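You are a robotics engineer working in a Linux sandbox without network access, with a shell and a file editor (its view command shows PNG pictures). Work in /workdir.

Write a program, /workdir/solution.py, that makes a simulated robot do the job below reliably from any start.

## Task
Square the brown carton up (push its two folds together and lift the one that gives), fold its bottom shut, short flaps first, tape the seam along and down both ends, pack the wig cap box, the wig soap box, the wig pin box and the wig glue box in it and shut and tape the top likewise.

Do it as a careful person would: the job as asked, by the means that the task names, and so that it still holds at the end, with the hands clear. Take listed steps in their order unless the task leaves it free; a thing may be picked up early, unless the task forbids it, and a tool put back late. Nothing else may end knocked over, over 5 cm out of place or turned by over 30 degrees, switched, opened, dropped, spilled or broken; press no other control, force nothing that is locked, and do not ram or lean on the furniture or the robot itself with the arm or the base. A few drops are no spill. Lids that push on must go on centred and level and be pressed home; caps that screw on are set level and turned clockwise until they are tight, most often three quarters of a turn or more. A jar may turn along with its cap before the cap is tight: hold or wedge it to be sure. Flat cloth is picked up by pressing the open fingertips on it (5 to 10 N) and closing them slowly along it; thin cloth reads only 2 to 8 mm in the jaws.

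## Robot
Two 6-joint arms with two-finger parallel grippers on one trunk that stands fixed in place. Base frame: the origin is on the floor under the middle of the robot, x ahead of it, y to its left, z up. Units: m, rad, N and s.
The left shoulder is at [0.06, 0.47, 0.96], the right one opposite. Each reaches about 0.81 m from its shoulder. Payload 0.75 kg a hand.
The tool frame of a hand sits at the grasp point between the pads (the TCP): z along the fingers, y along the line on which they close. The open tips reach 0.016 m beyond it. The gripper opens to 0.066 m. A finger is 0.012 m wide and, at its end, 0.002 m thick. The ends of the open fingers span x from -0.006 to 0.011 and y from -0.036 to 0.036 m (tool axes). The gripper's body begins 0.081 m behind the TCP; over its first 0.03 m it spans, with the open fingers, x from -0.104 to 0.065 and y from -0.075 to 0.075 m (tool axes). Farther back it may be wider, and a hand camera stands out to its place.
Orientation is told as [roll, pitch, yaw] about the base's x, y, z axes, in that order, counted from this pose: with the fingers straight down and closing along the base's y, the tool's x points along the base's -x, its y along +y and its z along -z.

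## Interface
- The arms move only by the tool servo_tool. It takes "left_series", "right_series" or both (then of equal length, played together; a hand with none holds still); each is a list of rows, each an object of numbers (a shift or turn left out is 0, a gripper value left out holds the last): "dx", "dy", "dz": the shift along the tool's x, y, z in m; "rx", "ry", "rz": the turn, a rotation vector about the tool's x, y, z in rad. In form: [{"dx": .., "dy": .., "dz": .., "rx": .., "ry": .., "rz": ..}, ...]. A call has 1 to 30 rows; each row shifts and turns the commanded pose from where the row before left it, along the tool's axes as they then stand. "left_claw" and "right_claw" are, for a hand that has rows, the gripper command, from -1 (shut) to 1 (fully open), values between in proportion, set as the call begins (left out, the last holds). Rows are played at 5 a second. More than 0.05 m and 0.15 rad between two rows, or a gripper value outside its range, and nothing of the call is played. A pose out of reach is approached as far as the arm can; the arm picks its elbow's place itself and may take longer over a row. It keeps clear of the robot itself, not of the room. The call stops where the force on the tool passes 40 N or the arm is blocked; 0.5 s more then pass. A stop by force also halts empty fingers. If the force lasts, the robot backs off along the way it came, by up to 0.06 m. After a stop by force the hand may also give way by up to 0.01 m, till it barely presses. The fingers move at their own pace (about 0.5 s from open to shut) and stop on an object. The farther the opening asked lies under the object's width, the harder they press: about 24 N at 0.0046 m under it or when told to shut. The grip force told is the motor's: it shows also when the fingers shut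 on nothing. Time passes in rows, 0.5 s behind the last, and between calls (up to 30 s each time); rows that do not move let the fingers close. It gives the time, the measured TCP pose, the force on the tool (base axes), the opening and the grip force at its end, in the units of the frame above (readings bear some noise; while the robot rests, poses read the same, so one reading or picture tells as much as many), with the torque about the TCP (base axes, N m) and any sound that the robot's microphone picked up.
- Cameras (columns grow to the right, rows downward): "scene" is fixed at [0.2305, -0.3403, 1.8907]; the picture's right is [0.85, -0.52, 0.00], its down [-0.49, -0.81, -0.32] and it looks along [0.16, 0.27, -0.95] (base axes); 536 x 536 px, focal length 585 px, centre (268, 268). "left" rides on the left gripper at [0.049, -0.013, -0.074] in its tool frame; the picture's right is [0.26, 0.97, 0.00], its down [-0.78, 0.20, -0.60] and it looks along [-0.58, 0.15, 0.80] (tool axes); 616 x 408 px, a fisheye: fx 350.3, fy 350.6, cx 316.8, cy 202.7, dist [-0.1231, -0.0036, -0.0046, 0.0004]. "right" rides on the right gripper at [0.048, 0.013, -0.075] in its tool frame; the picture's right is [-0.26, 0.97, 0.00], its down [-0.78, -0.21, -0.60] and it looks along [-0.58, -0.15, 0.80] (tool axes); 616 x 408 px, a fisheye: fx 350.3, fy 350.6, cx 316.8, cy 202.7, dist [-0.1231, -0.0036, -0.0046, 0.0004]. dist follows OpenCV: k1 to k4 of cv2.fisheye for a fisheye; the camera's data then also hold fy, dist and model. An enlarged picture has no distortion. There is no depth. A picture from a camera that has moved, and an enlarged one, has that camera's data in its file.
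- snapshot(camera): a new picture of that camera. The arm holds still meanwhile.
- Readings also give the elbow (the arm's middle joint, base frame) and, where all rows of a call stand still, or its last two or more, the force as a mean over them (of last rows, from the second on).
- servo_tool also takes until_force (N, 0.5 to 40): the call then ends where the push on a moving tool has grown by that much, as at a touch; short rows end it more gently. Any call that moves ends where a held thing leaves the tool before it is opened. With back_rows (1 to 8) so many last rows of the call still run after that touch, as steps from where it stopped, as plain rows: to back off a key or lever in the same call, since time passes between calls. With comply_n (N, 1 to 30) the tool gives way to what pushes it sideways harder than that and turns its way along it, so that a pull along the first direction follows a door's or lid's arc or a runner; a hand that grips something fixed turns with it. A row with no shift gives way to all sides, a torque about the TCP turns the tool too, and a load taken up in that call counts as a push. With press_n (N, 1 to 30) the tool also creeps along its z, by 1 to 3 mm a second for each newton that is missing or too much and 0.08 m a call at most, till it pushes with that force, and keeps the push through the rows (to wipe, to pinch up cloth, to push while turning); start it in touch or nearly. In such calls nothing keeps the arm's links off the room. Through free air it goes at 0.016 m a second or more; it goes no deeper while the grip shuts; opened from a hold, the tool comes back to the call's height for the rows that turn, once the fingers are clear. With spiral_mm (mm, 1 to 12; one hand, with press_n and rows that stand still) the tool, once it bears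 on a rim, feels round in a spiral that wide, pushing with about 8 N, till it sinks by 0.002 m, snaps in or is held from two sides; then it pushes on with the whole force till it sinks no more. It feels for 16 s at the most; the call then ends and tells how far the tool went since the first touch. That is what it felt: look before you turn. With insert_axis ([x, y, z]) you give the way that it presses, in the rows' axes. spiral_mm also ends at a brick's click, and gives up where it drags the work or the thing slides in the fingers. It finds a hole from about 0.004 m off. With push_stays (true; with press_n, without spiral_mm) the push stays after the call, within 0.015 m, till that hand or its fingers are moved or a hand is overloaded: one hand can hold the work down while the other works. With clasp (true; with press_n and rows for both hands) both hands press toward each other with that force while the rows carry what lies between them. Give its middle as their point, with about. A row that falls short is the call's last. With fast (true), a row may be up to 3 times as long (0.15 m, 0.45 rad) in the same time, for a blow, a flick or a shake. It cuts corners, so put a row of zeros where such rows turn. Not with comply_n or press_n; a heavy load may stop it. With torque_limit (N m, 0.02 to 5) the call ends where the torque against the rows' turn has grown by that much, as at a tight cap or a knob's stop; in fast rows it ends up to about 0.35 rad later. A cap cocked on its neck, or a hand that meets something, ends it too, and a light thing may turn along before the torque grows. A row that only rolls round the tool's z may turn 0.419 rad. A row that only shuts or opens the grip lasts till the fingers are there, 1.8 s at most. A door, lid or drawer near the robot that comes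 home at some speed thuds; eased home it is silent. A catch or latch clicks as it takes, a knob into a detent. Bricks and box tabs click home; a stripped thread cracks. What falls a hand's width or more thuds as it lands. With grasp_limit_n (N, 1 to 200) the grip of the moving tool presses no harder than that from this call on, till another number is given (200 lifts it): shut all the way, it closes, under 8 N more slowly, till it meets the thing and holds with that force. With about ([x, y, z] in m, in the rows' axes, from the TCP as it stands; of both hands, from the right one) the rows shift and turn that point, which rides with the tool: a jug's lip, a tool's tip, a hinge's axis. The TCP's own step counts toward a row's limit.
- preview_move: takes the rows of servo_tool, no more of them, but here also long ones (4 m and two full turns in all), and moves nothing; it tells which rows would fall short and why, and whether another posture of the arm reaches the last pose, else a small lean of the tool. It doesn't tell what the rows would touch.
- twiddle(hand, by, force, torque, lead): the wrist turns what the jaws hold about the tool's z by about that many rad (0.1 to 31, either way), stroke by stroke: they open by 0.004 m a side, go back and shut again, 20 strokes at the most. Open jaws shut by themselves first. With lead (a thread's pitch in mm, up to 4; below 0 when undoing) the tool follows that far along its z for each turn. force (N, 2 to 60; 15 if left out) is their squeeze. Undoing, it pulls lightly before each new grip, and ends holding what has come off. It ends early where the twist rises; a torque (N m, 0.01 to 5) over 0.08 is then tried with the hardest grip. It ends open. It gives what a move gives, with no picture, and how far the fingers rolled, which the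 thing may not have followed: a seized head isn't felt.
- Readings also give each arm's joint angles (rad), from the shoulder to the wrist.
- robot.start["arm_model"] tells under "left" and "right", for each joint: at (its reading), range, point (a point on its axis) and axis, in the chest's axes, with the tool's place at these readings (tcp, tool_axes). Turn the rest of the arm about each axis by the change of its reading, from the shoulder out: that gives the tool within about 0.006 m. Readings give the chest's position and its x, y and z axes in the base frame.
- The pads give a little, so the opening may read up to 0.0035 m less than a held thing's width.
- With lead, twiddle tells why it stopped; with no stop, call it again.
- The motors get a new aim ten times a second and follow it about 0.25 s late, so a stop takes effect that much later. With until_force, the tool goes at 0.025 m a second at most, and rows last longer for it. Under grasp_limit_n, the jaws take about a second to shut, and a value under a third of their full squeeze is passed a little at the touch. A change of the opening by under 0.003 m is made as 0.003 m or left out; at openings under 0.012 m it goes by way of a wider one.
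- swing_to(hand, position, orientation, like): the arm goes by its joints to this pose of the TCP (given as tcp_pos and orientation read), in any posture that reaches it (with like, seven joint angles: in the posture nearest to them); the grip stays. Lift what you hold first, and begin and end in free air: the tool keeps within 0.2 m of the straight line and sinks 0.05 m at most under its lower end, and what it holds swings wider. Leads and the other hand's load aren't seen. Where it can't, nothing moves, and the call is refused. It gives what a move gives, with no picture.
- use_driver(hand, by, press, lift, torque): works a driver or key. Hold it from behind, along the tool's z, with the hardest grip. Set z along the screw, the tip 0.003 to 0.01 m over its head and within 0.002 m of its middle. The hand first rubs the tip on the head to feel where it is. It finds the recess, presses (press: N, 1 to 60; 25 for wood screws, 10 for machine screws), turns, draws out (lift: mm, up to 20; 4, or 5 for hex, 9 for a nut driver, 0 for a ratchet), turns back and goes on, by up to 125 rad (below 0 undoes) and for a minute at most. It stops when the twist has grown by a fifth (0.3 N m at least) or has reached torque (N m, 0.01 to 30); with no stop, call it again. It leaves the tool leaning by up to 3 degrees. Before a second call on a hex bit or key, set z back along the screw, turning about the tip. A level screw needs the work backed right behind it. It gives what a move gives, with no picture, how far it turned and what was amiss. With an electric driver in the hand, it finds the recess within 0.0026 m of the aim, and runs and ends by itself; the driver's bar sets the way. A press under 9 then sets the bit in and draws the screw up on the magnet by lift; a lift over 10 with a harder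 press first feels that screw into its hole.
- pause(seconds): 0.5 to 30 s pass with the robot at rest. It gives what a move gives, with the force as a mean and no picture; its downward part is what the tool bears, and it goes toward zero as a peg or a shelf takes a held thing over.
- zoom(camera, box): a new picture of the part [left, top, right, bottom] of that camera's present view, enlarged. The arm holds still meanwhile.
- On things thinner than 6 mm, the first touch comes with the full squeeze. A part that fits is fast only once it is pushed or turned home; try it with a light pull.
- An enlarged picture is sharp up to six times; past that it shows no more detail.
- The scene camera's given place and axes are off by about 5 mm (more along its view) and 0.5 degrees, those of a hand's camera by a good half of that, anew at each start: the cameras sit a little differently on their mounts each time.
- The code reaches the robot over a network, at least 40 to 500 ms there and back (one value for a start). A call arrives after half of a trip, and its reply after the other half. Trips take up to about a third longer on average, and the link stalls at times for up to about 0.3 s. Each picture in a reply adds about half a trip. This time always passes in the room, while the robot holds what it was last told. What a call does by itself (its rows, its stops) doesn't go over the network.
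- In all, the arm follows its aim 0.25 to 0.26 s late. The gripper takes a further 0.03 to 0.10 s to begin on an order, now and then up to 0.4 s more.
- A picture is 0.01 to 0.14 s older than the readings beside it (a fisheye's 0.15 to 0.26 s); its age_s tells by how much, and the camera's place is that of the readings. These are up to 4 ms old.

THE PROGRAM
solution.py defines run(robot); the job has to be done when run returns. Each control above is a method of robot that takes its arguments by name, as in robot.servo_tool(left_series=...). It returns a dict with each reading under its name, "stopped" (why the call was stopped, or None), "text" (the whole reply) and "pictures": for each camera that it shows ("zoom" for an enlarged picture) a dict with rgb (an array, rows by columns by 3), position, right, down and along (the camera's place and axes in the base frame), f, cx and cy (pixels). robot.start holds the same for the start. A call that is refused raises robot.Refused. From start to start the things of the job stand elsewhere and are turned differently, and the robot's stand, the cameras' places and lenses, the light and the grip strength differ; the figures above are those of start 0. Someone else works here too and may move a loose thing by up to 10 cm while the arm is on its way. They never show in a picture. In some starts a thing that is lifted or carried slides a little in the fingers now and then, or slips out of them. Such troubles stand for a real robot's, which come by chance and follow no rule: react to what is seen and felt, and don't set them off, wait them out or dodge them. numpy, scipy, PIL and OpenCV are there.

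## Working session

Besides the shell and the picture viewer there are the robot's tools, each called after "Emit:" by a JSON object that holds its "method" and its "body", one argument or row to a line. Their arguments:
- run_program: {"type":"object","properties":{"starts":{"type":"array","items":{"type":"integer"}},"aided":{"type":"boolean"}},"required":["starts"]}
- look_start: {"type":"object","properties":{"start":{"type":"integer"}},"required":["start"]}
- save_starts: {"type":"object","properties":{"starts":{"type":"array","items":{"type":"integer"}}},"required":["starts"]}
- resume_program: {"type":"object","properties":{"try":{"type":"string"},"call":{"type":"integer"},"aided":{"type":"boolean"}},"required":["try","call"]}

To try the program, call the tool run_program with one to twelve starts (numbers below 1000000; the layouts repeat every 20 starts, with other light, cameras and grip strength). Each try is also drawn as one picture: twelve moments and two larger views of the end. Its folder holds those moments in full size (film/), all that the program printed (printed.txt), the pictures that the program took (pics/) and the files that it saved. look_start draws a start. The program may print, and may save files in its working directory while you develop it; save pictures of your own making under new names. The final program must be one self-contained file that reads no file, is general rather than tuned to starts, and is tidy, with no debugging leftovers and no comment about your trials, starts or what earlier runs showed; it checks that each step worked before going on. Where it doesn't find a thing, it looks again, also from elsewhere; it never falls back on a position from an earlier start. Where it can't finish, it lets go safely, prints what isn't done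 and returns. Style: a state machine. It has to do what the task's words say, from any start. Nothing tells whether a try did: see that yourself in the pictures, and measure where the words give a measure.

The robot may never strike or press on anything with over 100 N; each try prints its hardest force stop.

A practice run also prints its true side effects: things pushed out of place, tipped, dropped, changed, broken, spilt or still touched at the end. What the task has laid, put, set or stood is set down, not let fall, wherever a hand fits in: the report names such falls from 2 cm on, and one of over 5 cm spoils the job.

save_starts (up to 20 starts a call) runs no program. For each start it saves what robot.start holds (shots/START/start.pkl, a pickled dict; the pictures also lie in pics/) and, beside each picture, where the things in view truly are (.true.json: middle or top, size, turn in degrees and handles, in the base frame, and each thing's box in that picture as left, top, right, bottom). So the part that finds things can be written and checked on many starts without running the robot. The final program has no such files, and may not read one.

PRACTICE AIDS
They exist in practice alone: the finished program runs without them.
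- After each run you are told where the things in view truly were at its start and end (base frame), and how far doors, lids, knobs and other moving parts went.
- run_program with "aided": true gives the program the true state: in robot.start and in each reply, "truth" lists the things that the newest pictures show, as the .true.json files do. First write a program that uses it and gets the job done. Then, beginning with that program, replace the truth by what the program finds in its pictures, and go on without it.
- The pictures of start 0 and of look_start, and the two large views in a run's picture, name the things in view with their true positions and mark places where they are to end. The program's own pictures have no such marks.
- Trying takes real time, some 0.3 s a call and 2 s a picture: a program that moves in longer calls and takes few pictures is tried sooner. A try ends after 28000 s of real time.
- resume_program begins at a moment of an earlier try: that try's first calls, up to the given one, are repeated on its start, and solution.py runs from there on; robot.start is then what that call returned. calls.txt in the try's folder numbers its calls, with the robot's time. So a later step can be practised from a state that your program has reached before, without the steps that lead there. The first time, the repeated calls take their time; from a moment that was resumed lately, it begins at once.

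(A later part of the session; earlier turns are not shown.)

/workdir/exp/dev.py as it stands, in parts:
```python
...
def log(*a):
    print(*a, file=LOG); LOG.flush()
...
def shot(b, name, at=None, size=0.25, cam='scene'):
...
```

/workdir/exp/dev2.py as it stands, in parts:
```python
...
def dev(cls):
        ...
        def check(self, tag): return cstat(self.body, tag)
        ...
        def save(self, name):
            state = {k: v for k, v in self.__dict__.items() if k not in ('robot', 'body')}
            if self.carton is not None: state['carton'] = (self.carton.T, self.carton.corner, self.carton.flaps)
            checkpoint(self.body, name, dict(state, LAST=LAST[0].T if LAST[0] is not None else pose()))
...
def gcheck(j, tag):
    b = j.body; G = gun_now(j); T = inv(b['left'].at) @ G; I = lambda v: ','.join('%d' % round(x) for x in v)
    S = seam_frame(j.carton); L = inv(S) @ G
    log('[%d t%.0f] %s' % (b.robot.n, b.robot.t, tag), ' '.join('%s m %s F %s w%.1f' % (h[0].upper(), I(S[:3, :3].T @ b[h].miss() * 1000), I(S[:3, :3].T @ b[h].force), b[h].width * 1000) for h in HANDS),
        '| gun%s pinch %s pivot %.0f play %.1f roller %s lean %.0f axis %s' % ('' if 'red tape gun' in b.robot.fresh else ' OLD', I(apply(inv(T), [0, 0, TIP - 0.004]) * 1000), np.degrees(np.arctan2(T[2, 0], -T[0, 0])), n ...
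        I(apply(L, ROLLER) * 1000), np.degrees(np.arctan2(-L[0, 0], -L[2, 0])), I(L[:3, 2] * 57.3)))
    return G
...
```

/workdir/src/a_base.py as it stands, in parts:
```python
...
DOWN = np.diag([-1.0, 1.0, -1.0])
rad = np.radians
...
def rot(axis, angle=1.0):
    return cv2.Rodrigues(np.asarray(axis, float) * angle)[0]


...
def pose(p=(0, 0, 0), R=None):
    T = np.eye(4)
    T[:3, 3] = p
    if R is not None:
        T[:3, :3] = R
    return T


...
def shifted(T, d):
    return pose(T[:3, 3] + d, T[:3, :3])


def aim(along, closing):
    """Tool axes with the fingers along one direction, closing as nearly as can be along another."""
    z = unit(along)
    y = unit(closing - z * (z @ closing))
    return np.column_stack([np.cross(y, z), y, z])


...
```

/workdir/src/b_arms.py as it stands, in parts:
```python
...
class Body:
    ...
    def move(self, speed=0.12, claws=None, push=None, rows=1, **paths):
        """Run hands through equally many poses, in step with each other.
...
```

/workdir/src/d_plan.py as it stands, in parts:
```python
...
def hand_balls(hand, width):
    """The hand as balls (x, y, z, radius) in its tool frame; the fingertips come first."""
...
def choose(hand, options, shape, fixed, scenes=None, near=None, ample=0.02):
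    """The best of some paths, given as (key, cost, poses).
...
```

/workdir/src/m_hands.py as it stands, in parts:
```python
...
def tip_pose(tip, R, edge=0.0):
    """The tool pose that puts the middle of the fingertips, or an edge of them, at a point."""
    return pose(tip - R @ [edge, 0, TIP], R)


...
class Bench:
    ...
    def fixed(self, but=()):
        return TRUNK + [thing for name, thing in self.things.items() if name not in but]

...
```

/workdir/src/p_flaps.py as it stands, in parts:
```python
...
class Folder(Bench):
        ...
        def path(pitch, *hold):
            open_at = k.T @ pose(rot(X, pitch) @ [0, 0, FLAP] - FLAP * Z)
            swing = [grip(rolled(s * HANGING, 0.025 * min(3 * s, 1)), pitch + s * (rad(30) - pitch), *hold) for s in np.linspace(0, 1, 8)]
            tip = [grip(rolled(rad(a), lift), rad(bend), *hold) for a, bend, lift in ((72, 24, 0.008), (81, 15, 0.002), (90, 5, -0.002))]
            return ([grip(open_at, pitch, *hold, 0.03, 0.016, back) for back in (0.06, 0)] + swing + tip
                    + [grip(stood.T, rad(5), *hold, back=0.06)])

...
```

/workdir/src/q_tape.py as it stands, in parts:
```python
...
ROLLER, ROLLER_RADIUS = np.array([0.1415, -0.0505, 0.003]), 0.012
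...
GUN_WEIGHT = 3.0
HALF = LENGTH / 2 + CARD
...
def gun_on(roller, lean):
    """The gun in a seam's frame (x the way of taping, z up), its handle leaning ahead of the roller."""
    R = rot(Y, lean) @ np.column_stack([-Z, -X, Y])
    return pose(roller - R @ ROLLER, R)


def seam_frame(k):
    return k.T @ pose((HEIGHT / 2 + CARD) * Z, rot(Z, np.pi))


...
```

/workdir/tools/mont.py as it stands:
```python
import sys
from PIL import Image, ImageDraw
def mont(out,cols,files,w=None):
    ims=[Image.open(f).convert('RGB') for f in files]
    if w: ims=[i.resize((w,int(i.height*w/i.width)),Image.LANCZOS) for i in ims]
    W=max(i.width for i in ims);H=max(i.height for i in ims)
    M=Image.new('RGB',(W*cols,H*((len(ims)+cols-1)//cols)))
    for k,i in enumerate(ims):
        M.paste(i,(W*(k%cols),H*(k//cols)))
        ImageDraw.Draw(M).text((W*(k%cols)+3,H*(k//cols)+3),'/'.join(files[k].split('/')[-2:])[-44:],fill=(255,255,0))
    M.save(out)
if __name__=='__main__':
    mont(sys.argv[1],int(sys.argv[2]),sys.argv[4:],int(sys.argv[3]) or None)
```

```bash
cd /workdir; cat exp/dev.py exp/dev2.py exp/t4.py exp/e9.py; cat tools/mk.py tools/last.sh; ls runs | tail -8
```

```text
# ---- DEV
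import pickle, time, base64, zlib
np.set_printoptions(precision=4, suppress=True, linewidth=200)
LOG = open('log.txt', 'w')
BODY = []
def log(*a):
    print(*a, file=LOG); LOG.flush()
KNOWN = ('time', 'tcp_pos', 'orientation', 'contact_force', 'mean force', 'wrist_torque', 'grip_width', 'grip_force', 'joint angles', '_elbow', "z of", 'chest position', 'chest axes', 'taken', 'stops so far')
class Spy:
    def __init__(self, robot, n=0):
        self.r = robot; self.start = robot.start; self.n = n; self.Refused = robot.Refused
        self.truth = {}; self.hist = []; self.t = 0; self.see(robot.start); self.shots = []
    def see(self, r):
        self.t = r.get('time', self.t)
        self.fresh = {t['name'].replace('brown carton ', ''): t for t in r.get('truth', [])}
        self.truth.update(self.fresh)
    def __getattr__(self, k):
        f = getattr(self.r, k)
        def g(**kw):
            r = f(**kw); self.n += 1; self.see(r)
            extra = [l for l in r['text'].split('\n') if not l.split(':')[0].endswith(KNOWN) and 'of its own' not in l]
            if extra: log('  .. call', self.n, k, extra)
            arms = {h: dict(BODY[0][h].__dict__) for h in HANDS} if BODY else None
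            with open('hist.pkl', 'ab') as o: pickle.dump((self.n, k, {a: b for a, b in r.items() if a not in ('pictures',)}, arms), o)
            return r
        return g
def flaps(robot):
    return ' '.join('%s=%.4g' % (''.join(w[0] for w in k.split()), v['now']) for k, v in sorted(robot.fresh.items()) if 'now' in v and not (k in ('back wall', 'right wall') and 'left wall' in robot.fresh) and (abs(v['now']) > 0.6))
def thing(robot, k):
    t = robot.truth.get(k)
    return None if t is None else '%s%s y%s t%s' % ('' if k in robot.fresh else 'OLD', t.get('centre', t.get('top')), t.get('yaw'), t.get('tilt'))
def status(b, tag=''):
    r = b.robot
    I = lambda v: ','.join('%d' % round(x) for x in v)
    log('[%d t%.0f] %s' % (r.n, r.t, tag), ' '.join('%s %s m %s F %s w%.0f' % (h[0].upper(), I(b[h].at[:3, 3] * 1000), I(b[h].miss() * 1000), I(b[h].force), b[h].width * 1000) for h in HANDS if b[h].goal is not None), '|', flaps(r), thing(r, 'brown carton') or '')
def shot(b, name, at=None, size=0.25, cam='scene'):
    from PIL import Image, ImageDraw
    r = b.robot
    if at is None:
        p = r.snapshot(camera=cam)['pictures'][cam]
    else:
        c = SCENE; d = np.array(at) - c['position']; z = d @ c['along']
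        u, v = c['cx'] + c['f'] * (d @ c['right']) / z, c['cy'] + c['f'] * (d @ c['down']) / z; h = min(size * c['f'] / z, 267)
        u, v = np.clip(u, h, 536 - h), np.clip(v, h, 536 - h)
        p = r.zoom(camera='scene', box=[int(u - h), int(v - h), int(u + h), int(v + h)])['pictures']['zoom']
    Image.fromarray(p['rgb']).save('s%03d_%s.png' % (r.n, name))
    return p
def checkpoint(b, name, extra=None):
    pickle.dump(dict(n=b.robot.n, arms={h: b[h].__dict__ for h in HANDS}, scene={k: v for k, v in SCENE.items() if k != 'rgb'}, extra=extra, truth=b.robot.truth), open('ck_%s.pkl' % name, 'wb'))
    log('== checkpoint', name, b.robot.n)
def begin(robot):
    global SCENE
    if CK is None:
        b = Body(Spy(robot)); SCENE = robot.start['pictures']['scene']; BODY.append(b); return b, None
    ck = pickle.loads(zlib.decompress(base64.b64decode(CK)))
    b = Body.__new__(Body); b.robot = Spy(robot, ck['n']); b.arms = {h: Arm(h) for h in HANDS}
    for h in HANDS: b[h].__dict__.update(ck['arms'][h])
    SCENE = ck['scene']; b.robot.truth = {**ck['truth'], **b.robot.truth}
    BODY.append(b)
    return b, ck['extra']
def gun_truth(robot, hint=None):
    t = robot.truth['red tape gun']; c = np.array(t['centre']); d = np.array(t['handles'][0]) - c
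    if hint is None: return pose(c, rot(Z, rad(t['yaw'])))
    def f(v):
        R = rot(v) @ hint
        return np.r_[(R @ [-0.0935, -0.0175, 0] - d) / 0.001, (np.degrees(np.arccos(np.clip(R[2, 2], -1, 1))) - t['tilt']) / 0.5, (R[:, 1] - hint[:, 1]) * 3]
    return pose(c, rot(least_squares(f, np.zeros(3)).x) @ hint)
def gstat(b, tag, hand='left', quiet=False):
    t = b.robot.truth['red tape gun']; A = b[hand].at; d = unit(np.array(t['centre']) - t['handles'][0]); y = A[:3, 1]
    x = unit(d - y * (d @ y)); G = gun_truth(b.robot, np.column_stack([x, y, np.cross(x, y)])); T = inv(A) @ G
    gx, gy = T[:3, 0], T[:3, 1]
    if not quiet: status(b, tag)
    log('     gun%s tcp-in-gun %s pivot %.0f play %.1f twist %.1f roller %s foot %.3f grip %.0f' % ('' if 'red tape gun' in b.robot.fresh else ' OLD', (inv(T)[:3, 3] * 1000).round(), np.degrees(np.arctan2(gx[2], -gx[0])), np.degrees(np.arcsin(gx[1])), np.degrees(np.arcsin(T[1, 2])), (apply(G, [0.1415, -0.0505, 0.003]) * 1000).round(), t['foot_top_z'][0], b.reply[hand + '_grip_force']))
    return G
HOLD = pose([-0.106, -0.0175, -0.006], np.column_stack([-Z, Y, X]))
def gun_at(p, beta, t, n=Z):
    c, s = np.cos(rad(beta)), np.sin(rad(beta)); x, y = -(c * t + s * n), c * n - s * t
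    R = np.column_stack([x, y, np.cross(x, y)])
    return pose(p - R @ ROLLER, R) @ HOLD
LIKE = np.array([0, 0, 1.5, 0, 1.5, 0])
LAST = [None]
def carton_truth(robot, guess=None):
    F = robot.fresh; flaps = np.zeros(8); corner = None
    SIM = dict(lower='bottom', upper='top')
    for i, (w, e) in enumerate(FLAPS):
        t = robot.truth.get('%s %s flap' % (w, SIM[e]))
        if t: flaps[i] = rad(t['now'])
    for src in (robot.truth, F):
        for k in ('back wall', 'right wall', 'left wall'):
            if k in src: corner = rad(180 - src[k]['now'] if k == 'back wall' else src[k]['now'])
    guess = guess if guess is not None else LAST[0].T if LAST[0] is not None else pose([0.45, 0.1, 0.75], np.column_stack([Y, Z, X]))
    def make(v): return Carton(pose(guess[:3, 3] + v[:3], rot(v[3:]) @ guess[:3, :3]), corner, flaps)
    def f(v):
        c = make(v); r = [v * 1e-4]
        for k, (T, half) in c.panels().items():
            name = 'brown carton' if k == 'front' else k + ' wall' if isinstance(k, str) else '%s %s flap' % (k[0], SIM[k[1]])
            if name in F:
                r.append(T[:3, 3] - F[name]['centre'])
                if 'pivot' in F[name] and not isinstance(k, str): r.append(T[:3, 3] - T[:3, 1] * FLAP / 2 - F[name]['pivot'])
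        return np.concatenate(r)
    s = least_squares(f, np.zeros(6)); c = make(s.x); c.err = np.abs(s.fun).max(); LAST[0] = c
    return c
def cstat(b, tag='', quiet=False):
    c = carton_truth(b.robot); I = lambda v: ','.join('%d' % round(x) for x in v); R = c.T[:3, :3]
    if not quiet:
        r = b.robot; log('[%d t%.0f] %s' % (r.n, r.t, tag), ' '.join('%s %s m %s F %s w%.0f' % (h[0].upper(), I(b[h].at[:3, 3] * 1000), I(b[h].miss() * 1000), I(b[h].force), b[h].width * 1000) for h in HANDS if b[h].goal is not None))
    log('     carton %s ex az%.0f el%.0f ez %s corner %.1f bottom %s top %s (err %.0f n%d)' % (I(c.T[:3, 3] * 1000), np.degrees(np.arctan2(R[1, 0], R[0, 0])), np.degrees(np.arcsin(R[2, 0])), I(R[:, 2] * 100), np.degrees(c.corner), I(np.degrees(c.flaps[:4])), I(np.degrees(c.flaps[4:])), c.err * 1000, sum('flap' in k or 'wall' in k for k in b.robot.fresh)))
    return c
def statics(robot):
    out = {}
    for k, t in robot.truth.items():
        if k.startswith('wig') or 'tray' in k or k == 'red tape gun':
            if abs(t['centre'][2] - 0.76) < 0.03: out[k] = (pose(t['centre'], rot(Z, rad(t['yaw']))), np.array(t['size']) / 2)
    return out
def dev(cls):
    class Dev(cls):
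        def __init__(self, robot):
            b, extra = begin(robot)
            cls.__init__(self, b.robot) if CK is None else None
            self.robot, self.body = b.robot, b
            if isinstance(extra, dict):
                state = dict(extra); LAST[0] = Carton(state.pop('LAST'))
                if state.get('carton') is not None: state['carton'] = Carton(*state['carton'])
                self.__dict__.update(state)
            else:
                self.things, self.carton, self.loads = statics(b.robot), None, {hand: np.zeros((0, 4)) for hand in HANDS}
                if extra is not None: LAST[0] = Carton(extra[-1] if isinstance(extra, tuple) else extra)
        def note(self, *w): log('   ', *w)
        def check(self, tag): return cstat(self.body, tag)
        def true_carton(self, tag='', snap=True):
            if snap: self.robot.snapshot(camera='scene')
            if LAST[0] is not None and self.carton is not None:
                cands = [self.carton.T @ np.diag(d) for d in ([1., 1, 1, 1], [1., -1, -1, 1], [-1., -1, 1, 1], [-1., 1, -1, 1])]
                fits = [carton_truth(self.robot, T) for T in cands]; LAST[0] = min(fits, key=lambda c: c.err)
            k = cstat(self.body, tag)
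            if k.T[2, 2] < -0.7: k = k.flipped()
            if k.T[:3, 0] @ [0.6, 0.8, 0] < 0: k = Carton(k.T @ np.diag([-1., -1, 1, 1]), k.corner, k.flaps[[2, 3, 0, 1, 6, 7, 4, 5]])
            self.carton = k
            return k
        def save(self, name):
            state = {k: v for k, v in self.__dict__.items() if k not in ('robot', 'body')}
            if self.carton is not None: state['carton'] = (self.carton.T, self.carton.corner, self.carton.flaps)
            checkpoint(self.body, name, dict(state, LAST=LAST[0].T if LAST[0] is not None else pose()))
        def shot(self, name='s', size=0.25):
            shot(self.body, name, self.carton.T[:3, 3] + 0.04 * Z, size); self.robot.snapshot(camera='scene')
    return Dev
def gun_now(j, hand='left'):
    b = j.body; t = b.robot.truth['red tape gun']; A = b[hand].at; d = unit(np.array(t['centre']) - t['handles'][0]); y = A[:3, 1]
    x = unit(d - y * (d @ y)); return gun_truth(b.robot, np.column_stack([x, y, np.cross(x, y)]))
def gcheck(j, tag):
    b = j.body; G = gun_now(j); T = inv(b['left'].at) @ G; I = lambda v: ','.join('%d' % round(x) for x in v)
    S = seam_frame(j.carton); L = inv(S) @ G
    log('[%d t%.0f] %s' % (b.robot.n, b.robot.t, tag), ' '.join('%s m %s F %s w%.1f' % (h[0].upper(), I(S[:3, :3].T @ b[h].miss() * 1000), I(S[:3, :3].T @ b[h].force), b[h].width * 1000) for h in HANDS),
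        '| gun%s pinch %s pivot %.0f play %.1f roller %s lean %.0f axis %s' % ('' if 'red tape gun' in b.robot.fresh else ' OLD', I(apply(inv(T), [0, 0, TIP - 0.004]) * 1000), np.degrees(np.arctan2(T[2, 0], -T[0, 0])), np.degrees(np.arcsin(T[1, 0])),
        I(apply(L, ROLLER) * 1000), np.degrees(np.arctan2(-L[0, 0], -L[2, 0])), I(L[:3, 2] * 57.3)))
    return G
Taper.gcheck = gcheck
def run(robot):
    j = dev(Taper)(robot); b = j.body; r = j.robot
    S = seam_frame(j.carton); t, n = S[:3, 0], S[:3, 1]; E = HALF + ROLLER_RADIUS; W = GUN_WEIGHT * Z
    r.snapshot(camera='scene')
    dy = -0.003
    P = lambda s, z, lean=0: S @ gun_on(np.array([s, dy, z]), rad(lean)) @ j.hold
    def go(s, z, lean, Ft, Fz, sp=0.04):
        b.move(sp, left=P(s, z, lean), push=dict(left=W + Ft * t - Fz * Z), rows=2); j.gcheck('%d,%d,%d F%g,%g' % (s * 1000, z * 1000, lean, Ft, Fz))
    def look(tag, at=-0.1):
        shot(b, 's', S[:3, 3] + at * t, 0.14); r.snapshot(camera='scene'); j.check('')
    go(-E - 0.005, -0.055, 0, 0, 0); go(-E + 0.028, -0.055, 0, 4, 0)
    for z in (-0.04, -0.025, -0.005): go(-E + 0.028, z, 0, 4, 0)
    go(-E + 0.024, 0.016, 0, 2, 0); go(-E + 0.03, 0.016, 0, 1, 3); go(-0.08, 0.012, 0, 0, 8); go(-0.05, 0.012, 3, 0, 8); go(-0.02, 0.012, 5, 0, 8)
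    look('top')
    up = shifted(b['right'].goal, 0.03 * Z)
    b.move(0.06, right=up, push=dict(right=0 * Z)); j.check('right off')
    side = S @ tip_pose(np.array([0.03, 0.056, 0.0]), rot(Y, rad(20)) @ rot(X, rad(-25)) @ aim(-Z, -Y))
    b.move(0.1, right=[shifted(up, 0.03 * n + 0.01 * Z), shifted(side, 0.025 * Z)], claws=dict(right=0.0))
    b.move(0.04, right=shifted(side, 0.004 * Z), push=dict(right=-8 * Z)); j.check('side')
    j.save('side')
    go(0.02, 0.01, 15, 0, 7); go(0.06, 0.004, 28, 0, 6); go(0.09, -0.002, 40, 0, 6); go(0.115, -0.006, 50, 0, 5); go(0.125, -0.012, 52, -1, 4)
    go(0.12, -0.02, 52, -3, 1); go(0.115, -0.03, 52, -4, 0); go(0.115, -0.045, 52, -4, 0); go(0.115, -0.055, 52, -4, 0)
    look('end', 0.1)
    go(0.15, -0.05, 52, 0, 0); go(0.16, 0.05, 45, 0, 0)
    b.move(0.06, right=shifted(side, 0.06 * Z), push=dict(right=0 * Z)); j.check('right off')
    b.move(0.12, left=P(-0.1, 0.1, 0)); look('after', 0.05)
    j.save('taped')
    V = S @ tip_pose(np.array([0.17, 0.0, 0.05]), rot(Y, rad(35)) @ aim(-Z, -Y))
    b.move(right=V); shot(b, 'r', cam='right'); j.check('')
def run(robot):
    b, _ = begin(robot); robot = b.robot
    k = cstat(b, quiet=True)
    def hand(side, p, e, t, lean=0):
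        along = -side * t * np.cos(rad(e)) - Z * np.sin(rad(e))
        return tip_pose(p, rot(t, rad(-lean)) @ aim(along, side * np.cross(t, Z)), -0.005)
    c = k.T[:3, 3].copy(); c[2] = TABLE; t = unit(k.T[:3, 0] * [1, 1, 0])
    b.swing('left', hand(1, c + 0.21 * t + 0.15 * Z, 70, t, 15), LIKE)
    b.swing('right', hand(-1, c - 0.2 * t + 0.15 * Z, 60, t), LIKE)
    robot.snapshot(camera='scene')
    L = lambda dy, z, e=71, lean=15: hand(1, c + (0.185 + dy) * t + z * Z, e, t, lean)
    Rr = lambda dy, z, e=60: hand(-1, c + (-0.185 + dy) * t + z * Z, e, t)
    h, F = 0.0035, 18
    b.move(left=[L(0.02, 0.03), L(0.015, 0.014)], right=[Rr(-0.02, 0.03), Rr(-0.018, 0.016)], claws=dict(left=0, right=0))
    zl = b.touch('left', -Z, 0.03, 0.008)[2, 3] - L(0, 0)[2, 3]
    zr = b.touch('right', -Z, 0.03, 0.008)[2, 3] - Rr(0, 0)[2, 3]
    b.move(0.03, left=L(0.012, zl), right=Rr(-0.015, zr + h))
    b.move(0.03, left=L(-0.008, zl), right=Rr(0.008, zr + h))
    yl, yr = -0.008 + b['left'].miss() @ t, 0.008 + b['right'].miss() @ t
    log('zl %.1f zr %.1f yl %.1f yr %.1f' % (zl * 1e3, zr * 1e3, yl * 1e3, yr * 1e3))
    for hnd in HANDS: b[hnd].goal = shifted(b[hnd].goal, t * (b[hnd].miss() @ t)); b[hnd].q = inverse(hnd, b[hnd].goal, b[hnd].q); b[hnd].lead[:] = 0
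    b.move(rows=4, left=b['left'].goal, right=b['right'].goal, push=dict(left=-F * t - 5 * Z, right=F * t)); cstat(b, 'pressed')
    def at(a, th):
        s = np.interp(a, (0, 20, 85), (0, 0, 0.09)); w, th_ = rad(a - th), rad(th)
        A = np.array([0.22 * (np.cos(th_) - 1) - s, 0.22 * np.sin(th_)]); C = np.array([0.15 * (1 - np.cos(w)) - s, 0.15 * np.sin(w) - 0.005])
        el, er, lean = np.interp(a, (25, 90), (71, 42)), np.interp(a, (25, 90, 160), (60, 52, 35)), np.interp(a, (25, 90), (15, 5))
        return L(yl + A[0], zl + A[1], el, lean), Rr(yr + C[0], zr + h + C[1], er)
    def go(a, th, F, sp=0.04, tell=False):
        l, r = at(a, th); edge = lambda T: apply(T, (-0.005, 0, TIP)); u = unit(edge(l) - edge(r))
        b.move(sp, left=l, right=r, push=dict(left=-F * u - 5 * Z * (a < 25), right=F * u))
        d = np.linalg.norm(edge(b['left'].at) - yl * t - (zl - 0.0035) * Z - edge(b['right'].at) + yr * t + (zr + h - 0.0087) * Z)
        if not tell: cstat(b, quiet=True); return
        cstat(b, 'a %d (felt %.1f)' % (a, np.degrees(np.arccos(np.clip((d * d - 0.22 ** 2 - 0.15 ** 2) / 0.066, -1, 1)))))
    for a, th, F in ((11, 0, 18), (20, 0, 13), (30, 0, 10), (45, 2, 7), (60, 4, 6), (75, 6, 5), (90, 9, 4)):
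        go(a, th, F, 0.02 if a < 25 else 0.04)
    for a in (101, 112, 122, 129): go(a, max(9, a - 90), 4, 0.05, a > 120)
    go(131, 41, 5, 0.04, True)
    for _ in range(3): robot.pause(seconds=5); cstat(b)
    for a in (120, 108, 96, 88): go(a, max(0, a - 88), 1, 0.05, a < 100)
    l0, r0 = b['left'].goal, b['right'].goal
    b.move(0.04, left=shifted(l0, 0.02 * t + 0.005 * Z), right=shifted(r0, -0.04 * t + 0.01 * Z)); cstat(b, 'released')
    b.move(left=shifted(l0, 0.04 * t + 0.1 * Z), right=shifted(r0, -0.06 * t + 0.03 * Z))
    for _ in range(2): robot.pause(seconds=5); cstat(b)
    shot(b, 's', c + 0.05 * Z, 0.3); robot.snapshot(camera='scene')
    checkpoint(b, 'square', (c, t, zl, zr, carton_truth(robot).T))
# usage: mk.py EXPFILE [RUN CKNAME]
import sys,glob,base64,zlib,pickle
src=''.join(open(f).read() for f in sorted(glob.glob('src/[a-y]_*.py')))
ck='None'
if len(sys.argv)>2:
    run=glob.glob('runs/%s*'%sys.argv[2])[0]
    raw=open('%s/ck_%s.pkl'%(run,sys.argv[3]),'rb').read()
    ck=repr(base64.b64encode(zlib.compress(raw)).decode())
    print('resume',run,'call',pickle.loads(raw)['n'])
out=src+open('exp/dev.py').read()+open('exp/dev2.py').read()+'CK = %s\n'%ck+open(sys.argv[1]).read()
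compile(out,'solution.py','exec')
open('solution.py','w').write(out)
#!/bin/bash
# print log of the last run and build a montage of its dev shots
d=$(ls -d runs/* | tail -1); [ -n "$1" ] && d=$(ls -d runs/$1* | tail -1)
echo $d; cut -c1-260 $d/log.txt | tail -${N:-70}
python3 -c "from PIL import Image; Image.new(\"RGB\",(8,8)).save(\"/tmp/m.png\")"
fs=$(ls $d/s[0-9]*.png 2>/dev/null); [ -n "$fs" ] && python3 tools/mont.py /tmp/m.png ${C:-4} ${W:-420} $fs
044_start9
045_start9
046_start9
047_start9
048_start9
049_start9
050_start9
051_start9
```

```bash
cd /workdir; cat runs/051_start9/log.txt | cut -c1-230 | head -70; sed -n 1,200p runs/051_start9/calls.txt | tail -40 | cut -c1-120
```

```text
[99 t174] -130,-55,0 F0,0 L m -1,0,1 F -9,17,3 w21.7 R m 0,-5,-2 F -1,-3,23 w65.0 | gun pinch -98,-18,11 pivot 129 play -3.9 roller -132,2,-51 lean 0 axis -1,57,1
  .. call 100 servo_tool ['heard: rip']
[100 t176] -97,-55,0 F4,0 L m -2,-1,1 F -13,17,3 w22.0 R m 0,-5,-2 F 0,-2,23 w65.3 | gun pinch -99,-18,13 pivot 129 play -0.4 roller -126,-1,-53 lean 6 axis 6,57,1
  .. call 101 servo_tool ['heard: rip']
[101 t177] -97,-40,0 F4,0 L m 1,-1,3 F -1,-7,-14 w22.3 R m 0,-5,-2 F 0,-2,23 w65.3 | gun pinch -99,-19,12 pivot 128 play 0.1 roller -125,9,-37 lean 6 axis 0,57,3
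[102 t178] -97,-25,0 F4,0 L m 1,-1,2 F 1,-15,-16 w22.3 R m 0,-5,-2 F -1,-1,24 w65.3 | gun pinch -99,-19,12 pivot 127 play 0.3 roller -124,9,-23 lean 6 axis 0,57,3
  .. call 103 servo_tool ['heard: rip']
[103 t179] -97,-5,0 F4,0 L m 1,-1,4 F 1,-15,-15 w22.3 R m 0,-5,-2 F 0,-2,24 w65.3 | gun pinch -100,-18,12 pivot 127 play 1.1 roller -125,9,-2 lean 7 axis 2,57,3
[104 t180] -101,16,0 F2,0 L m 4,-1,2 F 6,-15,-18 w21.7 R m 0,-5,-2 F -1,-2,22 w65.5 | gun pinch -101,-17,12 pivot 127 play -3.6 roller -97,8,18 lean 0 axis 2,57,3
[105 t182] -95,16,0 F1,3 L m 2,0,-2 F -6,14,8 w21.7 R m 0,-5,-2 F 0,-1,23 w65.5 | gun pinch -100,-18,12 pivot 127 play -3.5 roller -93,9,16 lean -0 axis 0,57,3
  .. call 106 servo_tool ['heard: rip']
[106 t183] -80,12,0 F0,8 L m -2,0,-2 F -7,15,15 w21.7 R m 0,-5,-2 F 0,-1,22 w65.8 | gun pinch -100,-17,12 pivot 127 play -3.5 roller -82,8,11 lean 0 axis 2,57,3
  .. call 107 servo_tool ['heard: rip']
[107 t185] -50,12,3 F0,8 L m -3,0,-1 F -4,14,15 w21.7 R m 0,-5,-2 F 4,0,21 w65.8 | gun pinch -101,-17,13 pivot 127 play -3.7 roller -53,10,11 lean 3 axis -1,57,3
  .. call 108 servo_tool ['heard: rip']
[108 t186] -20,12,5 F0,8 L m -2,0,0 F -3,13,15 w21.7 R m 0,-5,-2 F 4,0,20 w65.8 | gun pinch -102,-17,13 pivot 128 play -3.9 roller -21,5,10 lean 5 axis 3,57,2
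[110 t186]  L 389,146,1186 m 2,2,0 F 11,-8,16 w22 R 312,72,939 m -3,4,-2 F -3,-3,20 w66
     carton 366,123,866 ex az42 el-0 ez 0,0,-100 corner 87.4 bottom 90,93,90,94 top 5,0,-3,0 (err 1 n9)
[111 t189] right off L 388,145,1186 m 1,1,0 F 10,-7,14 w22 R 313,68,971 m -2,0,-1 F 1,-2,-10 w66
     carton 368,121,866 ex az42 el-0 ez 0,0,-100 corner 87.4 bottom 90,93,90,94 top 4,0,-3,0 (err 1 n9)
[113 t192] side L 388,146,1186 m 1,2,-1 F 7,-5,11 w22 R 381,55,942 m -1,2,4 F 9,10,30 w0
     carton 366,124,866 ex az42 el-0 ez 0,0,-100 corner 87.4 bottom 90,93,90,94 top 6,0,-3,0 (err 1 n9)
== checkpoint side 113
  .. call 114 servo_tool ['heard: rip']
[114 t195] 20,10,15 F0,7 L m -4,3,2 F -6,-9,-2 w21.7 R m -1,-3,4 F -9,-1,28 w0.0 | gun pinch -104,-16,13 pivot 129 play -2.5 roller 2,4,11 lean 18 axis 1,57,1
[115 t198] 60,4,28 F0,6 L m -24,5,0 F -22,-17,-7 w22.9 R m 0,-4,4 F 11,3,23 w0.0 | gun pinch -107,-15,14 pivot 129 play 2.4 roller -6,-1,18 lean 39 axis -1,57,0
[116 t202] 90,-2,40 F0,6 L m -2,2,-2 F -15,-13,-4 w22.9 R m -1,-3,4 F 15,2,21 w0.0 | gun pinch -113,-15,15 pivot 136 play 2.0 roller 52,-28,10 lean 49 axis -2,57,-5
[117 t204] 115,-6,50 F0,5 L m -1,2,-3 F -20,-15,-5 w22.9 R m -1,-3,4 F 13,2,21 w0.0 | gun pinch -114,-14,14 pivot 136 play 2.5 roller 81,-28,11 lean 59 axis -3,57,-5
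[118 t206] 125,-12,52 F-1,4 L m -4,1,1 F -25,-18,-5 w22.9 R m -1,-3,4 F 12,3,21 w0.0 | gun pinch -114,-14,13 pivot 136 play 2.0 roller 89,-30,10 lean 61 axis -4,57,-5
[119 t207] 120,-20,52 F-3,1 L m -6,0,15 F 26,18,8 w22.9 R m -1,-3,4 F 12,2,21 w0.0 | gun pinch -113,-14,15 pivot 135 play 2.3 roller 86,-28,11 lean 60 axis -3,57,-4
[120 t208] 115,-30,52 F-4,0 L m -11,1,22 F 25,16,11 w22.9 R m -1,-3,4 F 11,1,20 w0.0 | gun pinch -114,-15,14 pivot 136 play 1.7 roller 75,-27,9 lean 60 axis -4,57,-4
[121 t209] 115,-45,52 F-4,0 L m -12,2,26 F 20,15,11 w24.1 R m -1,-3,4 F 12,2,21 w0.0 | gun pinch -114,-14,14 pivot 138 play 4.1 roller 66,-36,10 lean 63 axis -3,57,-9
[122 t210] 115,-55,52 F-4,0 L m -12,2,27 F 15,10,11 w24.9 R m -1,-3,4 F 11,1,22 w0.0 | gun pinch -114,-13,14 pivot 140 play 6.8 roller 60,-44,13 lean 66 axis -3,56,-13
[124 t210]  L 157,-67,1073 m 10,6,27 F -4,-18,11 w25 R 381,56,942 m -1,2,4 F -7,-8,22 w0
     carton 365,124,866 ex az42 el-0 ez 0,0,-100 corner 87.5 bottom 90,93,90,94 top 6,0,-3,0 (err 1 n9)
  .. call 125 servo_tool ['heard: snap']
[125 t212] 150,-50,52 F0,0 L m -4,0,14 F -27,-18,-4 w25.5 R m -1,-3,4 F -1,1,25 w0.0 | gun pinch -115,-12,13 pivot 141 play 8.6 roller 98,-53,14 lean 68 axis -3,55,-17
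86 159.9 s snapshot
87 160.2 s snapshot
88 160.6 s snapshot
89 160.9 s snapshot
90 163.3 s swing_to
91 165.2 s swing_to
92 166.3 s servo_tool
93 168.3 s servo_tool
94 168.5 s snapshot
95 170.5 s swing_to
96 171.6 s servo_tool
97 171.8 s snapshot
98 172.1 s snapshot
99 173.9 s servo_tool
100 175.6 s servo_tool
101 176.7 s servo_tool
102 177.8 s servo_tool
103 179.1 s servo_tool
104 180.4 s servo_tool
105 181.5 s servo_tool
106 182.8 s servo_tool
107 184.7 s servo_tool
108 186.4 s servo_tool
109 186.6 s zoom
110 187.0 s snapshot
111 188.6 s servo_tool
112 190.7 s servo_tool
113 192.0 s servo_tool
114 194.9 s servo_tool
115 198.3 s servo_tool
116 201.8 s servo_tool
117 204.3 s servo_tool
118 205.6 s servo_tool
119 206.7 s servo_tool
120 207.8 s servo_tool
121 208.9 s servo_tool
122 210.0 s servo_tool
123 210.2 s zoom
124 210.7 s snapshot
125 212.5 s servo_tool
```

```bash
cd /workdir; cat > exp/t5.py <<'EOF'
def run(robot):
    j = dev(Taper)(robot); b = j.body; r = j.robot
    S = seam_frame(j.carton); t, n = S[:3, 0], S[:3, 1]; E = HALF + ROLLER_RADIUS; W = GUN_WEIGHT * Z
    r.snapshot(camera='scene')
    dy = -0.006
    P = lambda s, z, lean=0: S @ gun_on(np.array([s, dy, z]), rad(lean)) @ j.hold
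    def go(s, z, lean, Ft, Fz, sp=0.05):
        b.move(sp, left=P(s, z, lean), push=dict(left=W + Ft * t - Fz * Z), rows=2); j.gcheck('%d,%d,%d F%g,%g' % (s * 1000, z * 1000, lean, Ft, Fz))
    def look(tag, at=-0.1):
        shot(b, 's', S[:3, 3] + at * t, 0.14); r.snapshot(camera='scene'); j.check('')
    go(-E - 0.005, -0.055, 0, 0, 0); go(-E + 0.028, -0.055, 0, 4, 0)
    go(-E + 0.028, -0.005, 0, 4, 0, 0.03)
    go(-E + 0.024, 0.016, 0, 2, 0); go(-E + 0.03, 0.016, 0, 1, 3); go(-0.08, 0.012, 0, 0, 8); go(-0.045, 0.012, 0, 0, 8)
    lane = [(S @ pose([0.1, 0, 0.15]), np.array([0.25, 0.032, 0.15]))]
    up = shifted(b['right'].goal, 0.03 * Z)
    options = []
    for out in (20, 30, 40, 50):
        for ahead in (0, 15, 30, 45):
            for spin in range(0, 360, 45):
                R = rot(Y, rad(ahead)) @ rot(X, rad(-out)) @ DOWN @ rot(Z, rad(spin))
                side = S @ tip_pose(np.array([0.06, 0.058, 0.0]), R)
                options.append(((out, ahead, spin), (out / 50) ** 2 + (ahead / 60) ** 2, [shifted(side, 0.03 * Z), side]))
    way = choose('right', options, hand_balls('right', 0), j.fixed() + lane, None, b['right'].joints, 0.03)
    log(way.key, way.cost, way.gap, way.q, b['right'].joints)
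    b.move(0.08, right=up, push=dict(right=0 * Z)); j.check('right off')
    b.move(0.12, right=way.path[0], claws=dict(right=0.0))
    b.move(0.05, right=shifted(way.path[1], 0.004 * Z), push=dict(right=-8 * Z)); j.check('side')
    j.save('side')
    go(0.0, 0.012, 2, 0, 8); go(0.05, 0.012, 5, 0, 8); go(0.095, 0.012, 8, 0, 8)
    look('top', 0.05)
    j.save('corner')
    go(0.112, 0.013, 20, 0, 4, 0.08); go(0.124, 0.011, 36, 0, 2, 0.08); go(0.13, 0.002, 50, 0, 0, 0.08)
    go(0.124, -0.012, 52, -3, 0); go(0.12, -0.025, 52, -4, 0); go(0.12, -0.04, 52, -4, 0); go(0.12, -0.055, 52, -4, 0)
    look('end', 0.1)
    j.save('wall')
    go(0.12, -0.055, 44, -4, 0); go(0.122, -0.055, 36, -4, 0);  go(0.126, -0.055, 28, -4, 0); go(0.13, -0.055, 20, -4, 0)
    go(0.16, -0.055, 20, 0, 0); go(0.16, 0.06, 10, 0, 0, 0.1)
    b.move(0.08, right=shifted(way.path[1], 0.06 * Z), push=dict(right=0 * Z)); j.check('right off')
    b.move(0.15, left=P(-0.1, 0.1, 0)); look('after', 0.05)
    j.save('taped')
    V = S @ tip_pose(np.array([0.2, 0.0, 0.03]), rot(Y, rad(35)) @ aim(-Z, -Y))
    b.move(right=V); shot(b, 'r', cam='right'); j.check('')
EOF
python3 tools/mk.py exp/t5.py 049 ready
```

```text
resume runs/049_start9 call 97
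```

Emit:
{"method": "resume_program", "body": {
  "try": "049_start9",
  "call": 97,
  "aided": true
}}

```text
start 9: the program ran to its end; ended at 223 s after 37 calls; force stops 0; side effects: pc gun is still touched; picture: runs/052_start9/film.png
truly, at the start (base frame, m): brown carton middle [0.4, 0.165, 0.742], turned -90.0 degrees; wig cap box middle [0.278, -0.202, 0.761], turned -97.0 degrees; brown carton inside top [0.355, 0.165, 0.818], turned -90.0 degrees; wig soap box middle [0.364, -0.209, 0.76], turned -95.0 degrees; wig pin box middle [0.446, -0.216, 0.758], turned -94.0 degrees; wig glue box middle [0.517, -0.222, 0.759], turned -92.0 degrees; brown carton left bottom flap middle [0.315, 0.2, 0.748], turned to 0.0 degrees (shut 90.0, open 0.0); brown carton front bottom flap middle [0.311, 0.165, 0.742], turned to 0.0 degrees (shut 90.0, open 0.0); brown carton left wall middle [0.4, 0.2, 0.748], turned to 2.0 degrees (shut 90.0, open 0.0); brown carton back bottom flap middle [0.311, 0.015, 0.751], turned to 0.0 degrees (shut 90.0, open 0.0); order tray middle [0.398, -0.212, 0.745], turned -95.0 degrees; brown carton back wall middle [0.4, 0.015, 0.751], turned to 178.0 degrees (shut 90.0, open 0.0); brown carton left top flap middle [0.485, 0.2, 0.748], turned to 0.0 degrees (shut 90.0, open 0.0); brown carton front top flap middle [0.489, 0.165, 0.742], turned to 0.0 degrees (shut 90.0, open 0.0); brown carton back top flap middle [0.489, 0.015, 0.751], turned to 0.0 degrees (shut 90.0, open 0.0); red tape gun middle [0.401, 0.418, 0.773], turned -4.0 degrees
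truly, at the end (base frame, m): brown carton middle [0.319, 0.178, 0.866], turned -138.0 degrees; wig cap box middle [0.278, -0.202, 0.761], turned -97.0 degrees; brown carton inside top [0.371, 0.121, 0.911], turned -138.0 degrees; wig soap box middle [0.364, -0.209, 0.76], turned -95.0 degrees; wig pin box middle [0.446, -0.216, 0.758], turned -94.0 degrees; wig glue box middle [0.517, -0.222, 0.759], turned -92.0 degrees; brown carton right wall middle [0.285, 0.044, 0.866], turned to 87.5 degrees (shut 90.0, open 0.0); red tape gun middle [0.473, 0.222, 1.163], turned -75.0 degrees; brown carton right bottom flap middle [0.314, 0.069, 0.91], turned to 94.5 degrees (shut 90.0, open 0.0); brown carton right top flap middle [0.285, 0.044, 0.782], turned to -0.0 degrees (shut 90.0, open 0.0); brown carton back bottom flap middle [0.392, 0.088, 0.917], turned to 90.2 degrees (shut 90.0, open 0.0); brown carton front bottom flap middle [0.345, 0.15, 0.917], turned to 90.3 degrees (shut 90.0, open 0.0); brown carton back wall middle [0.417, 0.06, 0.866], turned to 92.5 degrees (shut 90.0, open 0.0); brown carton left bottom flap middle [0.422, 0.17, 0.912], turned to 92.5 degrees (shut 90.0, open 0.0); brown carton front top flap middle [0.32, 0.178, 0.778], turned to 1.4 degrees (shut 90.0, open 0.0); brown carton back top flap middle [0.417, 0.06, 0.778], turned to 0.5 degrees (shut 90.0, open 0.0)
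truly, parts that move: brown carton left bottom flap turns from 90 (shut) to 0 (open) degrees: 0 at the start, 0 to 92.6 on the way, 92.5 at the end; brown carton front bottom flap turns from 90 (shut) to 0 (open) degrees: 0 at the start, 0 to 90.4 on the way, 90.3 at the end; brown carton left wall turns from 90 (shut) to 0 (open) degrees: 2 at the start, 2 to 87.5 on the way, 87.5 at the end; brown carton back bottom flap turns from 90 (shut) to 0 (open) degrees: 0 at the start, 0 to 90.2 on the way, 90.2 at the end; brown carton back wall turns from 90 (shut) to 0 (open) degrees: 178 at the start, 92.5 to 178 on the way, 92.5 at the end; brown carton left top flap turns from 90 (shut) to 0 (open) degrees: 0 at the start, 0 to 0 on the way, 0 at the end; brown carton front top flap turns from 90 (shut) to 0 (open) degrees: 0 at the start, 0 to 6.3 on the way, 1.4 at the end; brown carton back top flap turns from 90 (shut) to 0 (open) degrees: 0 at the start, -3.5 to 0.5 on the way, 0.5 at the end
```

```bash
cd /workdir; N=70 C=2 W=600 tools/last.sh
```

```text
runs/052_start9
[99 t174] -130,-55,0 F0,0 L m -2,-1,1 F -9,17,3 w21.7 R m 0,-5,-2 F -1,-3,23 w65.0 | gun pinch -98,-18,11 pivot 129 play -4.1 roller -131,-2,-51 lean -0 axis 1,57,1
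  .. call 100 servo_tool ['heard: rip']
[100 t175] -97,-55,0 F4,0 L m -3,-1,2 F -12,17,3 w22.0 R m 0,-5,-2 F 0,-2,23 w65.0 | gun pinch -99,-18,12 pivot 129 play -0.9 roller -124,-3,-52 lean 6 axis 4,57,1
  .. call 101 servo_tool ['heard: rip']
[101 t178] -97,-5,0 F4,0 L m 0,-1,4 F 2,-15,-15 w22.3 R m 0,-5,-2 F -1,-2,23 w65.3 | gun pinch -100,-18,12 pivot 128 play 0.7 roller -125,5,-1 lean 6 axis 3,57,3
[102 t179] -101,16,0 F2,0 L m 3,-1,1 F 6,-15,-18 w21.7 R m 0,-5,-2 F -1,-2,22 w65.5 | gun pinch -99,-17,12 pivot 127 play -3.2 roller -99,4,19 lean 0 axis 2,57,3
[103 t180] -95,16,0 F1,3 L m 1,0,-2 F -6,13,4 w21.7 R m 0,-5,-2 F 0,-2,24 w65.5 | gun pinch -100,-17,13 pivot 127 play -3.6 roller -92,7,16 lean -0 axis 0,57,3
  .. call 104 servo_tool ['heard: rip']
[104 t181] -80,12,0 F0,8 L m -3,1,-2 F -7,13,15 w21.7 R m 0,-5,-2 F 0,-2,22 w65.5 | gun pinch -101,-17,12 pivot 128 play -3.6 roller -83,2,10 lean 0 axis 2,57,2
  .. call 105 servo_tool ['heard: rip']
[105 t183] -45,12,0 F0,8 L m -3,2,-2 F -5,13,15 w21.7 R m 0,-5,-2 F 5,1,21 w65.8 | gun pinch -100,-16,13 pivot 128 play -3.7 roller -47,2,11 lean 0 axis 3,57,2
(40, 15, 180) 1.4499114630815537 0.024760661496362576 [[ 0.8077  0.6436  1.1077  0.7411  1.1871 -0.2394]
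 [ 0.8077  0.6703  1.1625  0.7656  1.1276 -0.3002]] [ 1.227   0.5378  1.3181 -0.3998  0.7675  0.7171]
[106 t184] right off L 423,178,1183 m 3,0,-2 F 12,-7,13 w22 R 314,69,971 m -1,0,0 F 0,-2,-10 w66
     carton 368,121,866 ex az42 el-0 ez 0,0,-100 corner 87.4 bottom 90,93,90,94 top 3,0,-3,0 (err 1 n9)
[108 t188] side L 422,179,1182 m 2,1,-2 F 8,-4,10 w22 R 364,32,941 m -1,2,5 F 11,8,29 w0
     carton 366,124,866 ex az42 el-0 ez 0,0,-100 corner 87.4 bottom 90,93,90,94 top 3,0,-3,0 (err 1 n9)
== checkpoint side 108
  .. call 109 servo_tool ['heard: rip, rip']
[109 t190] 0,12,2 F0,8 L m -3,2,-1 F -3,13,13 w21.7 R m 0,-3,5 F -11,1,28 w0.0 | gun pinch -101,-17,13 pivot 128 play -3.9 roller -1,4,11 lean 2 axis -2,57,2
  .. call 110 servo_tool ['heard: rip']
[110 t192] 50,12,5 F0,8 L m -3,3,0 F -5,-10,-1 w21.7 R m 0,-3,5 F -9,1,27 w0.0 | gun pinch -103,-17,13 pivot 128 play -4.2 roller 48,5,11 lean 5 axis 0,57,2
  .. call 111 servo_tool ['heard: rip, rip']
[111 t194] 95,12,8 F0,8 L m -4,3,1 F -9,-11,0 w21.7 R m 0,-3,5 F -6,2,27 w0.0 | gun pinch -104,-17,13 pivot 129 play -3.8 roller 88,0,10 lean 9 axis 1,57,1
[113 t194]  L 295,61,1188 m 5,1,1 F -1,14,0 w22 R 363,32,941 m -2,2,5 F 6,3,27 w0
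     carton 365,124,866 ex az42 el-0 ez 0,0,-100 corner 87.4 bottom 90,93,90,94 top 6,0,-4,0 (err 1 n9)
== checkpoint corner 113
[114 t196] 112,13,20 F0,4 L m -2,2,1 F -11,-13,-10 w21.7 R m 0,-3,5 F -4,2,27 w0.0 | gun pinch -106,-16,14 pivot 129 play -3.6 roller 106,-4,11 lean 21 axis 2,57,0
[115 t198] 124,11,36 F0,2 L m 1,-1,-2 F -20,-16,-17 w21.7 R m 0,-3,5 F -3,1,26 w0.0 | gun pinch -109,-16,12 pivot 130 play -4.0 roller 125,-9,0 lean 35 axis 1,57,-1
[116 t200] 130,2,50 F0,0 L m -2,0,4 F -26,-17,-15 w21.7 R m 0,-3,5 F -2,2,26 w0.0 | gun pinch -110,-15,11 pivot 130 play -4.0 roller 129,-4,-6 lean 49 axis 2,57,-1
[117 t201] 124,-12,52 F-3,0 L m -3,1,3 F 27,20,2 w21.7 R m 0,-3,5 F -2,1,24 w0.0 | gun pinch -110,-15,12 pivot 129 play -5.3 roller 126,-3,-25 lean 49 axis 2,57,-1
[118 t202] 120,-25,52 F-4,0 L m -3,0,5 F 29,20,2 w22.0 R m 0,-3,5 F -2,1,25 w0.0 | gun pinch -110,-16,12 pivot 129 play -7.2 roller 128,-6,-43 lean 47 axis 1,57,-1
[119 t203] 120,-40,52 F-4,0 L m -4,0,7 F 27,18,1 w22.0 R m 0,-3,5 F -1,1,25 w0.0 | gun pinch -111,-16,12 pivot 130 play -6.8 roller 126,-6,-54 lean 47 axis 1,57,-1
[120 t204] 120,-55,52 F-4,0 L m -4,1,10 F 20,13,1 w22.0 R m 0,-3,5 F 0,0,25 w0.0 | gun pinch -111,-16,12 pivot 130 play -6.8 roller 126,-5,-67 lean 47 axis 0,57,0
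[122 t204]  L 145,-72,1055 m 4,2,10 F -6,-23,1 w22 R 363,32,941 m -2,2,5 F 0,0,25 w0
     carton 365,124,866 ex az42 el-0 ez 0,0,-100 corner 87.5 bottom 90,93,90,94 top 6,0,-4,0 (err 1 n9)
== checkpoint wall 122
[123 t207] 120,-55,44 F-4,0 L m -3,0,6 F 24,16,1 w22.0 R m 0,-3,5 F 1,1,24 w0.0 | gun pinch -111,-17,13 pivot 130 play -7.1 roller 128,-4,-67 lean 39 axis 1,57,0
[124 t208] 122,-55,36 F-4,0 L m -2,-1,8 F 21,17,3 w22.0 R m 0,-3,5 F 1,2,25 w0.0 | gun pinch -110,-17,14 pivot 129 play -6.9 roller 135,-3,-64 lean 31 axis 1,57,1
[125 t210] 126,-55,28 F-4,0 L m -1,-2,9 F 19,15,5 w22.0 R m 0,-3,5 F 0,1,24 w0.0 | gun pinch -109,-17,15 pivot 129 play -7.5 roller 145,-3,-60 lean 23 axis 3,57,1
[126 t211] 130,-55,20 F-4,0 L m 0,-1,11 F 17,13,7 w22.0 R m 0,-3,5 F 1,2,23 w0.0 | gun pinch -108,-17,15 pivot 129 play -7.2 roller 152,0,-55 lean 15 axis 2,57,2
[127 t213] 160,-55,20 F0,0 L m -1,0,4 F -13,-14,-15 w22.0 R m 0,-3,5 F 2,2,24 w0.0 | gun pinch -108,-17,14 pivot 129 play -7.1 roller 174,-3,-61 lean 16 axis 2,57,1
[128 t215] 160,60,10 F0,0 L m 0,-2,1 F -11,-18,-23 w22.0 R m 0,-3,5 F 2,1,24 w0.0 | gun pinch -105,-17,13 pivot 128 play -7.0 roller 176,0,57 lean 6 axis 1,57,2
[129 t217] right off L 234,12,1235 m -1,1,1 F -5,19,-21 w22 R 367,28,992 m 2,-2,-1 F -2,-3,-9 w0
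     carton 368,119,866 ex az42 el-0 ez 0,0,-100 corner 87.5 bottom 90,92,90,94 top 1,0,-4,0 (err 1 n9)
  .. call 130 servo_tool ['heard: snap']
[132 t220]  L 461,215,1274 m 0,0,1 F -19,9,-27 w22 R 366,29,994 m 1,-2,2 F -1,1,-7 w0
     carton 368,119,866 ex az42 el-0 ez 0,0,-100 corner 87.5 bottom 90,92,90,94 top 1,0,-4,0 (err 1 n9)
== checkpoint taped 132
[134 t223]  L 461,215,1274 m 0,0,2 F -16,7,-22 w22 R 211,-16,963 m 0,1,0 F 4,18,-2 w0
     carton 368,119,866 ex az42 el-0 ez 0,0,-100 corner 87.5 bottom 90,92,90,94 top 1,0,0,0 (err 1 n9)
```

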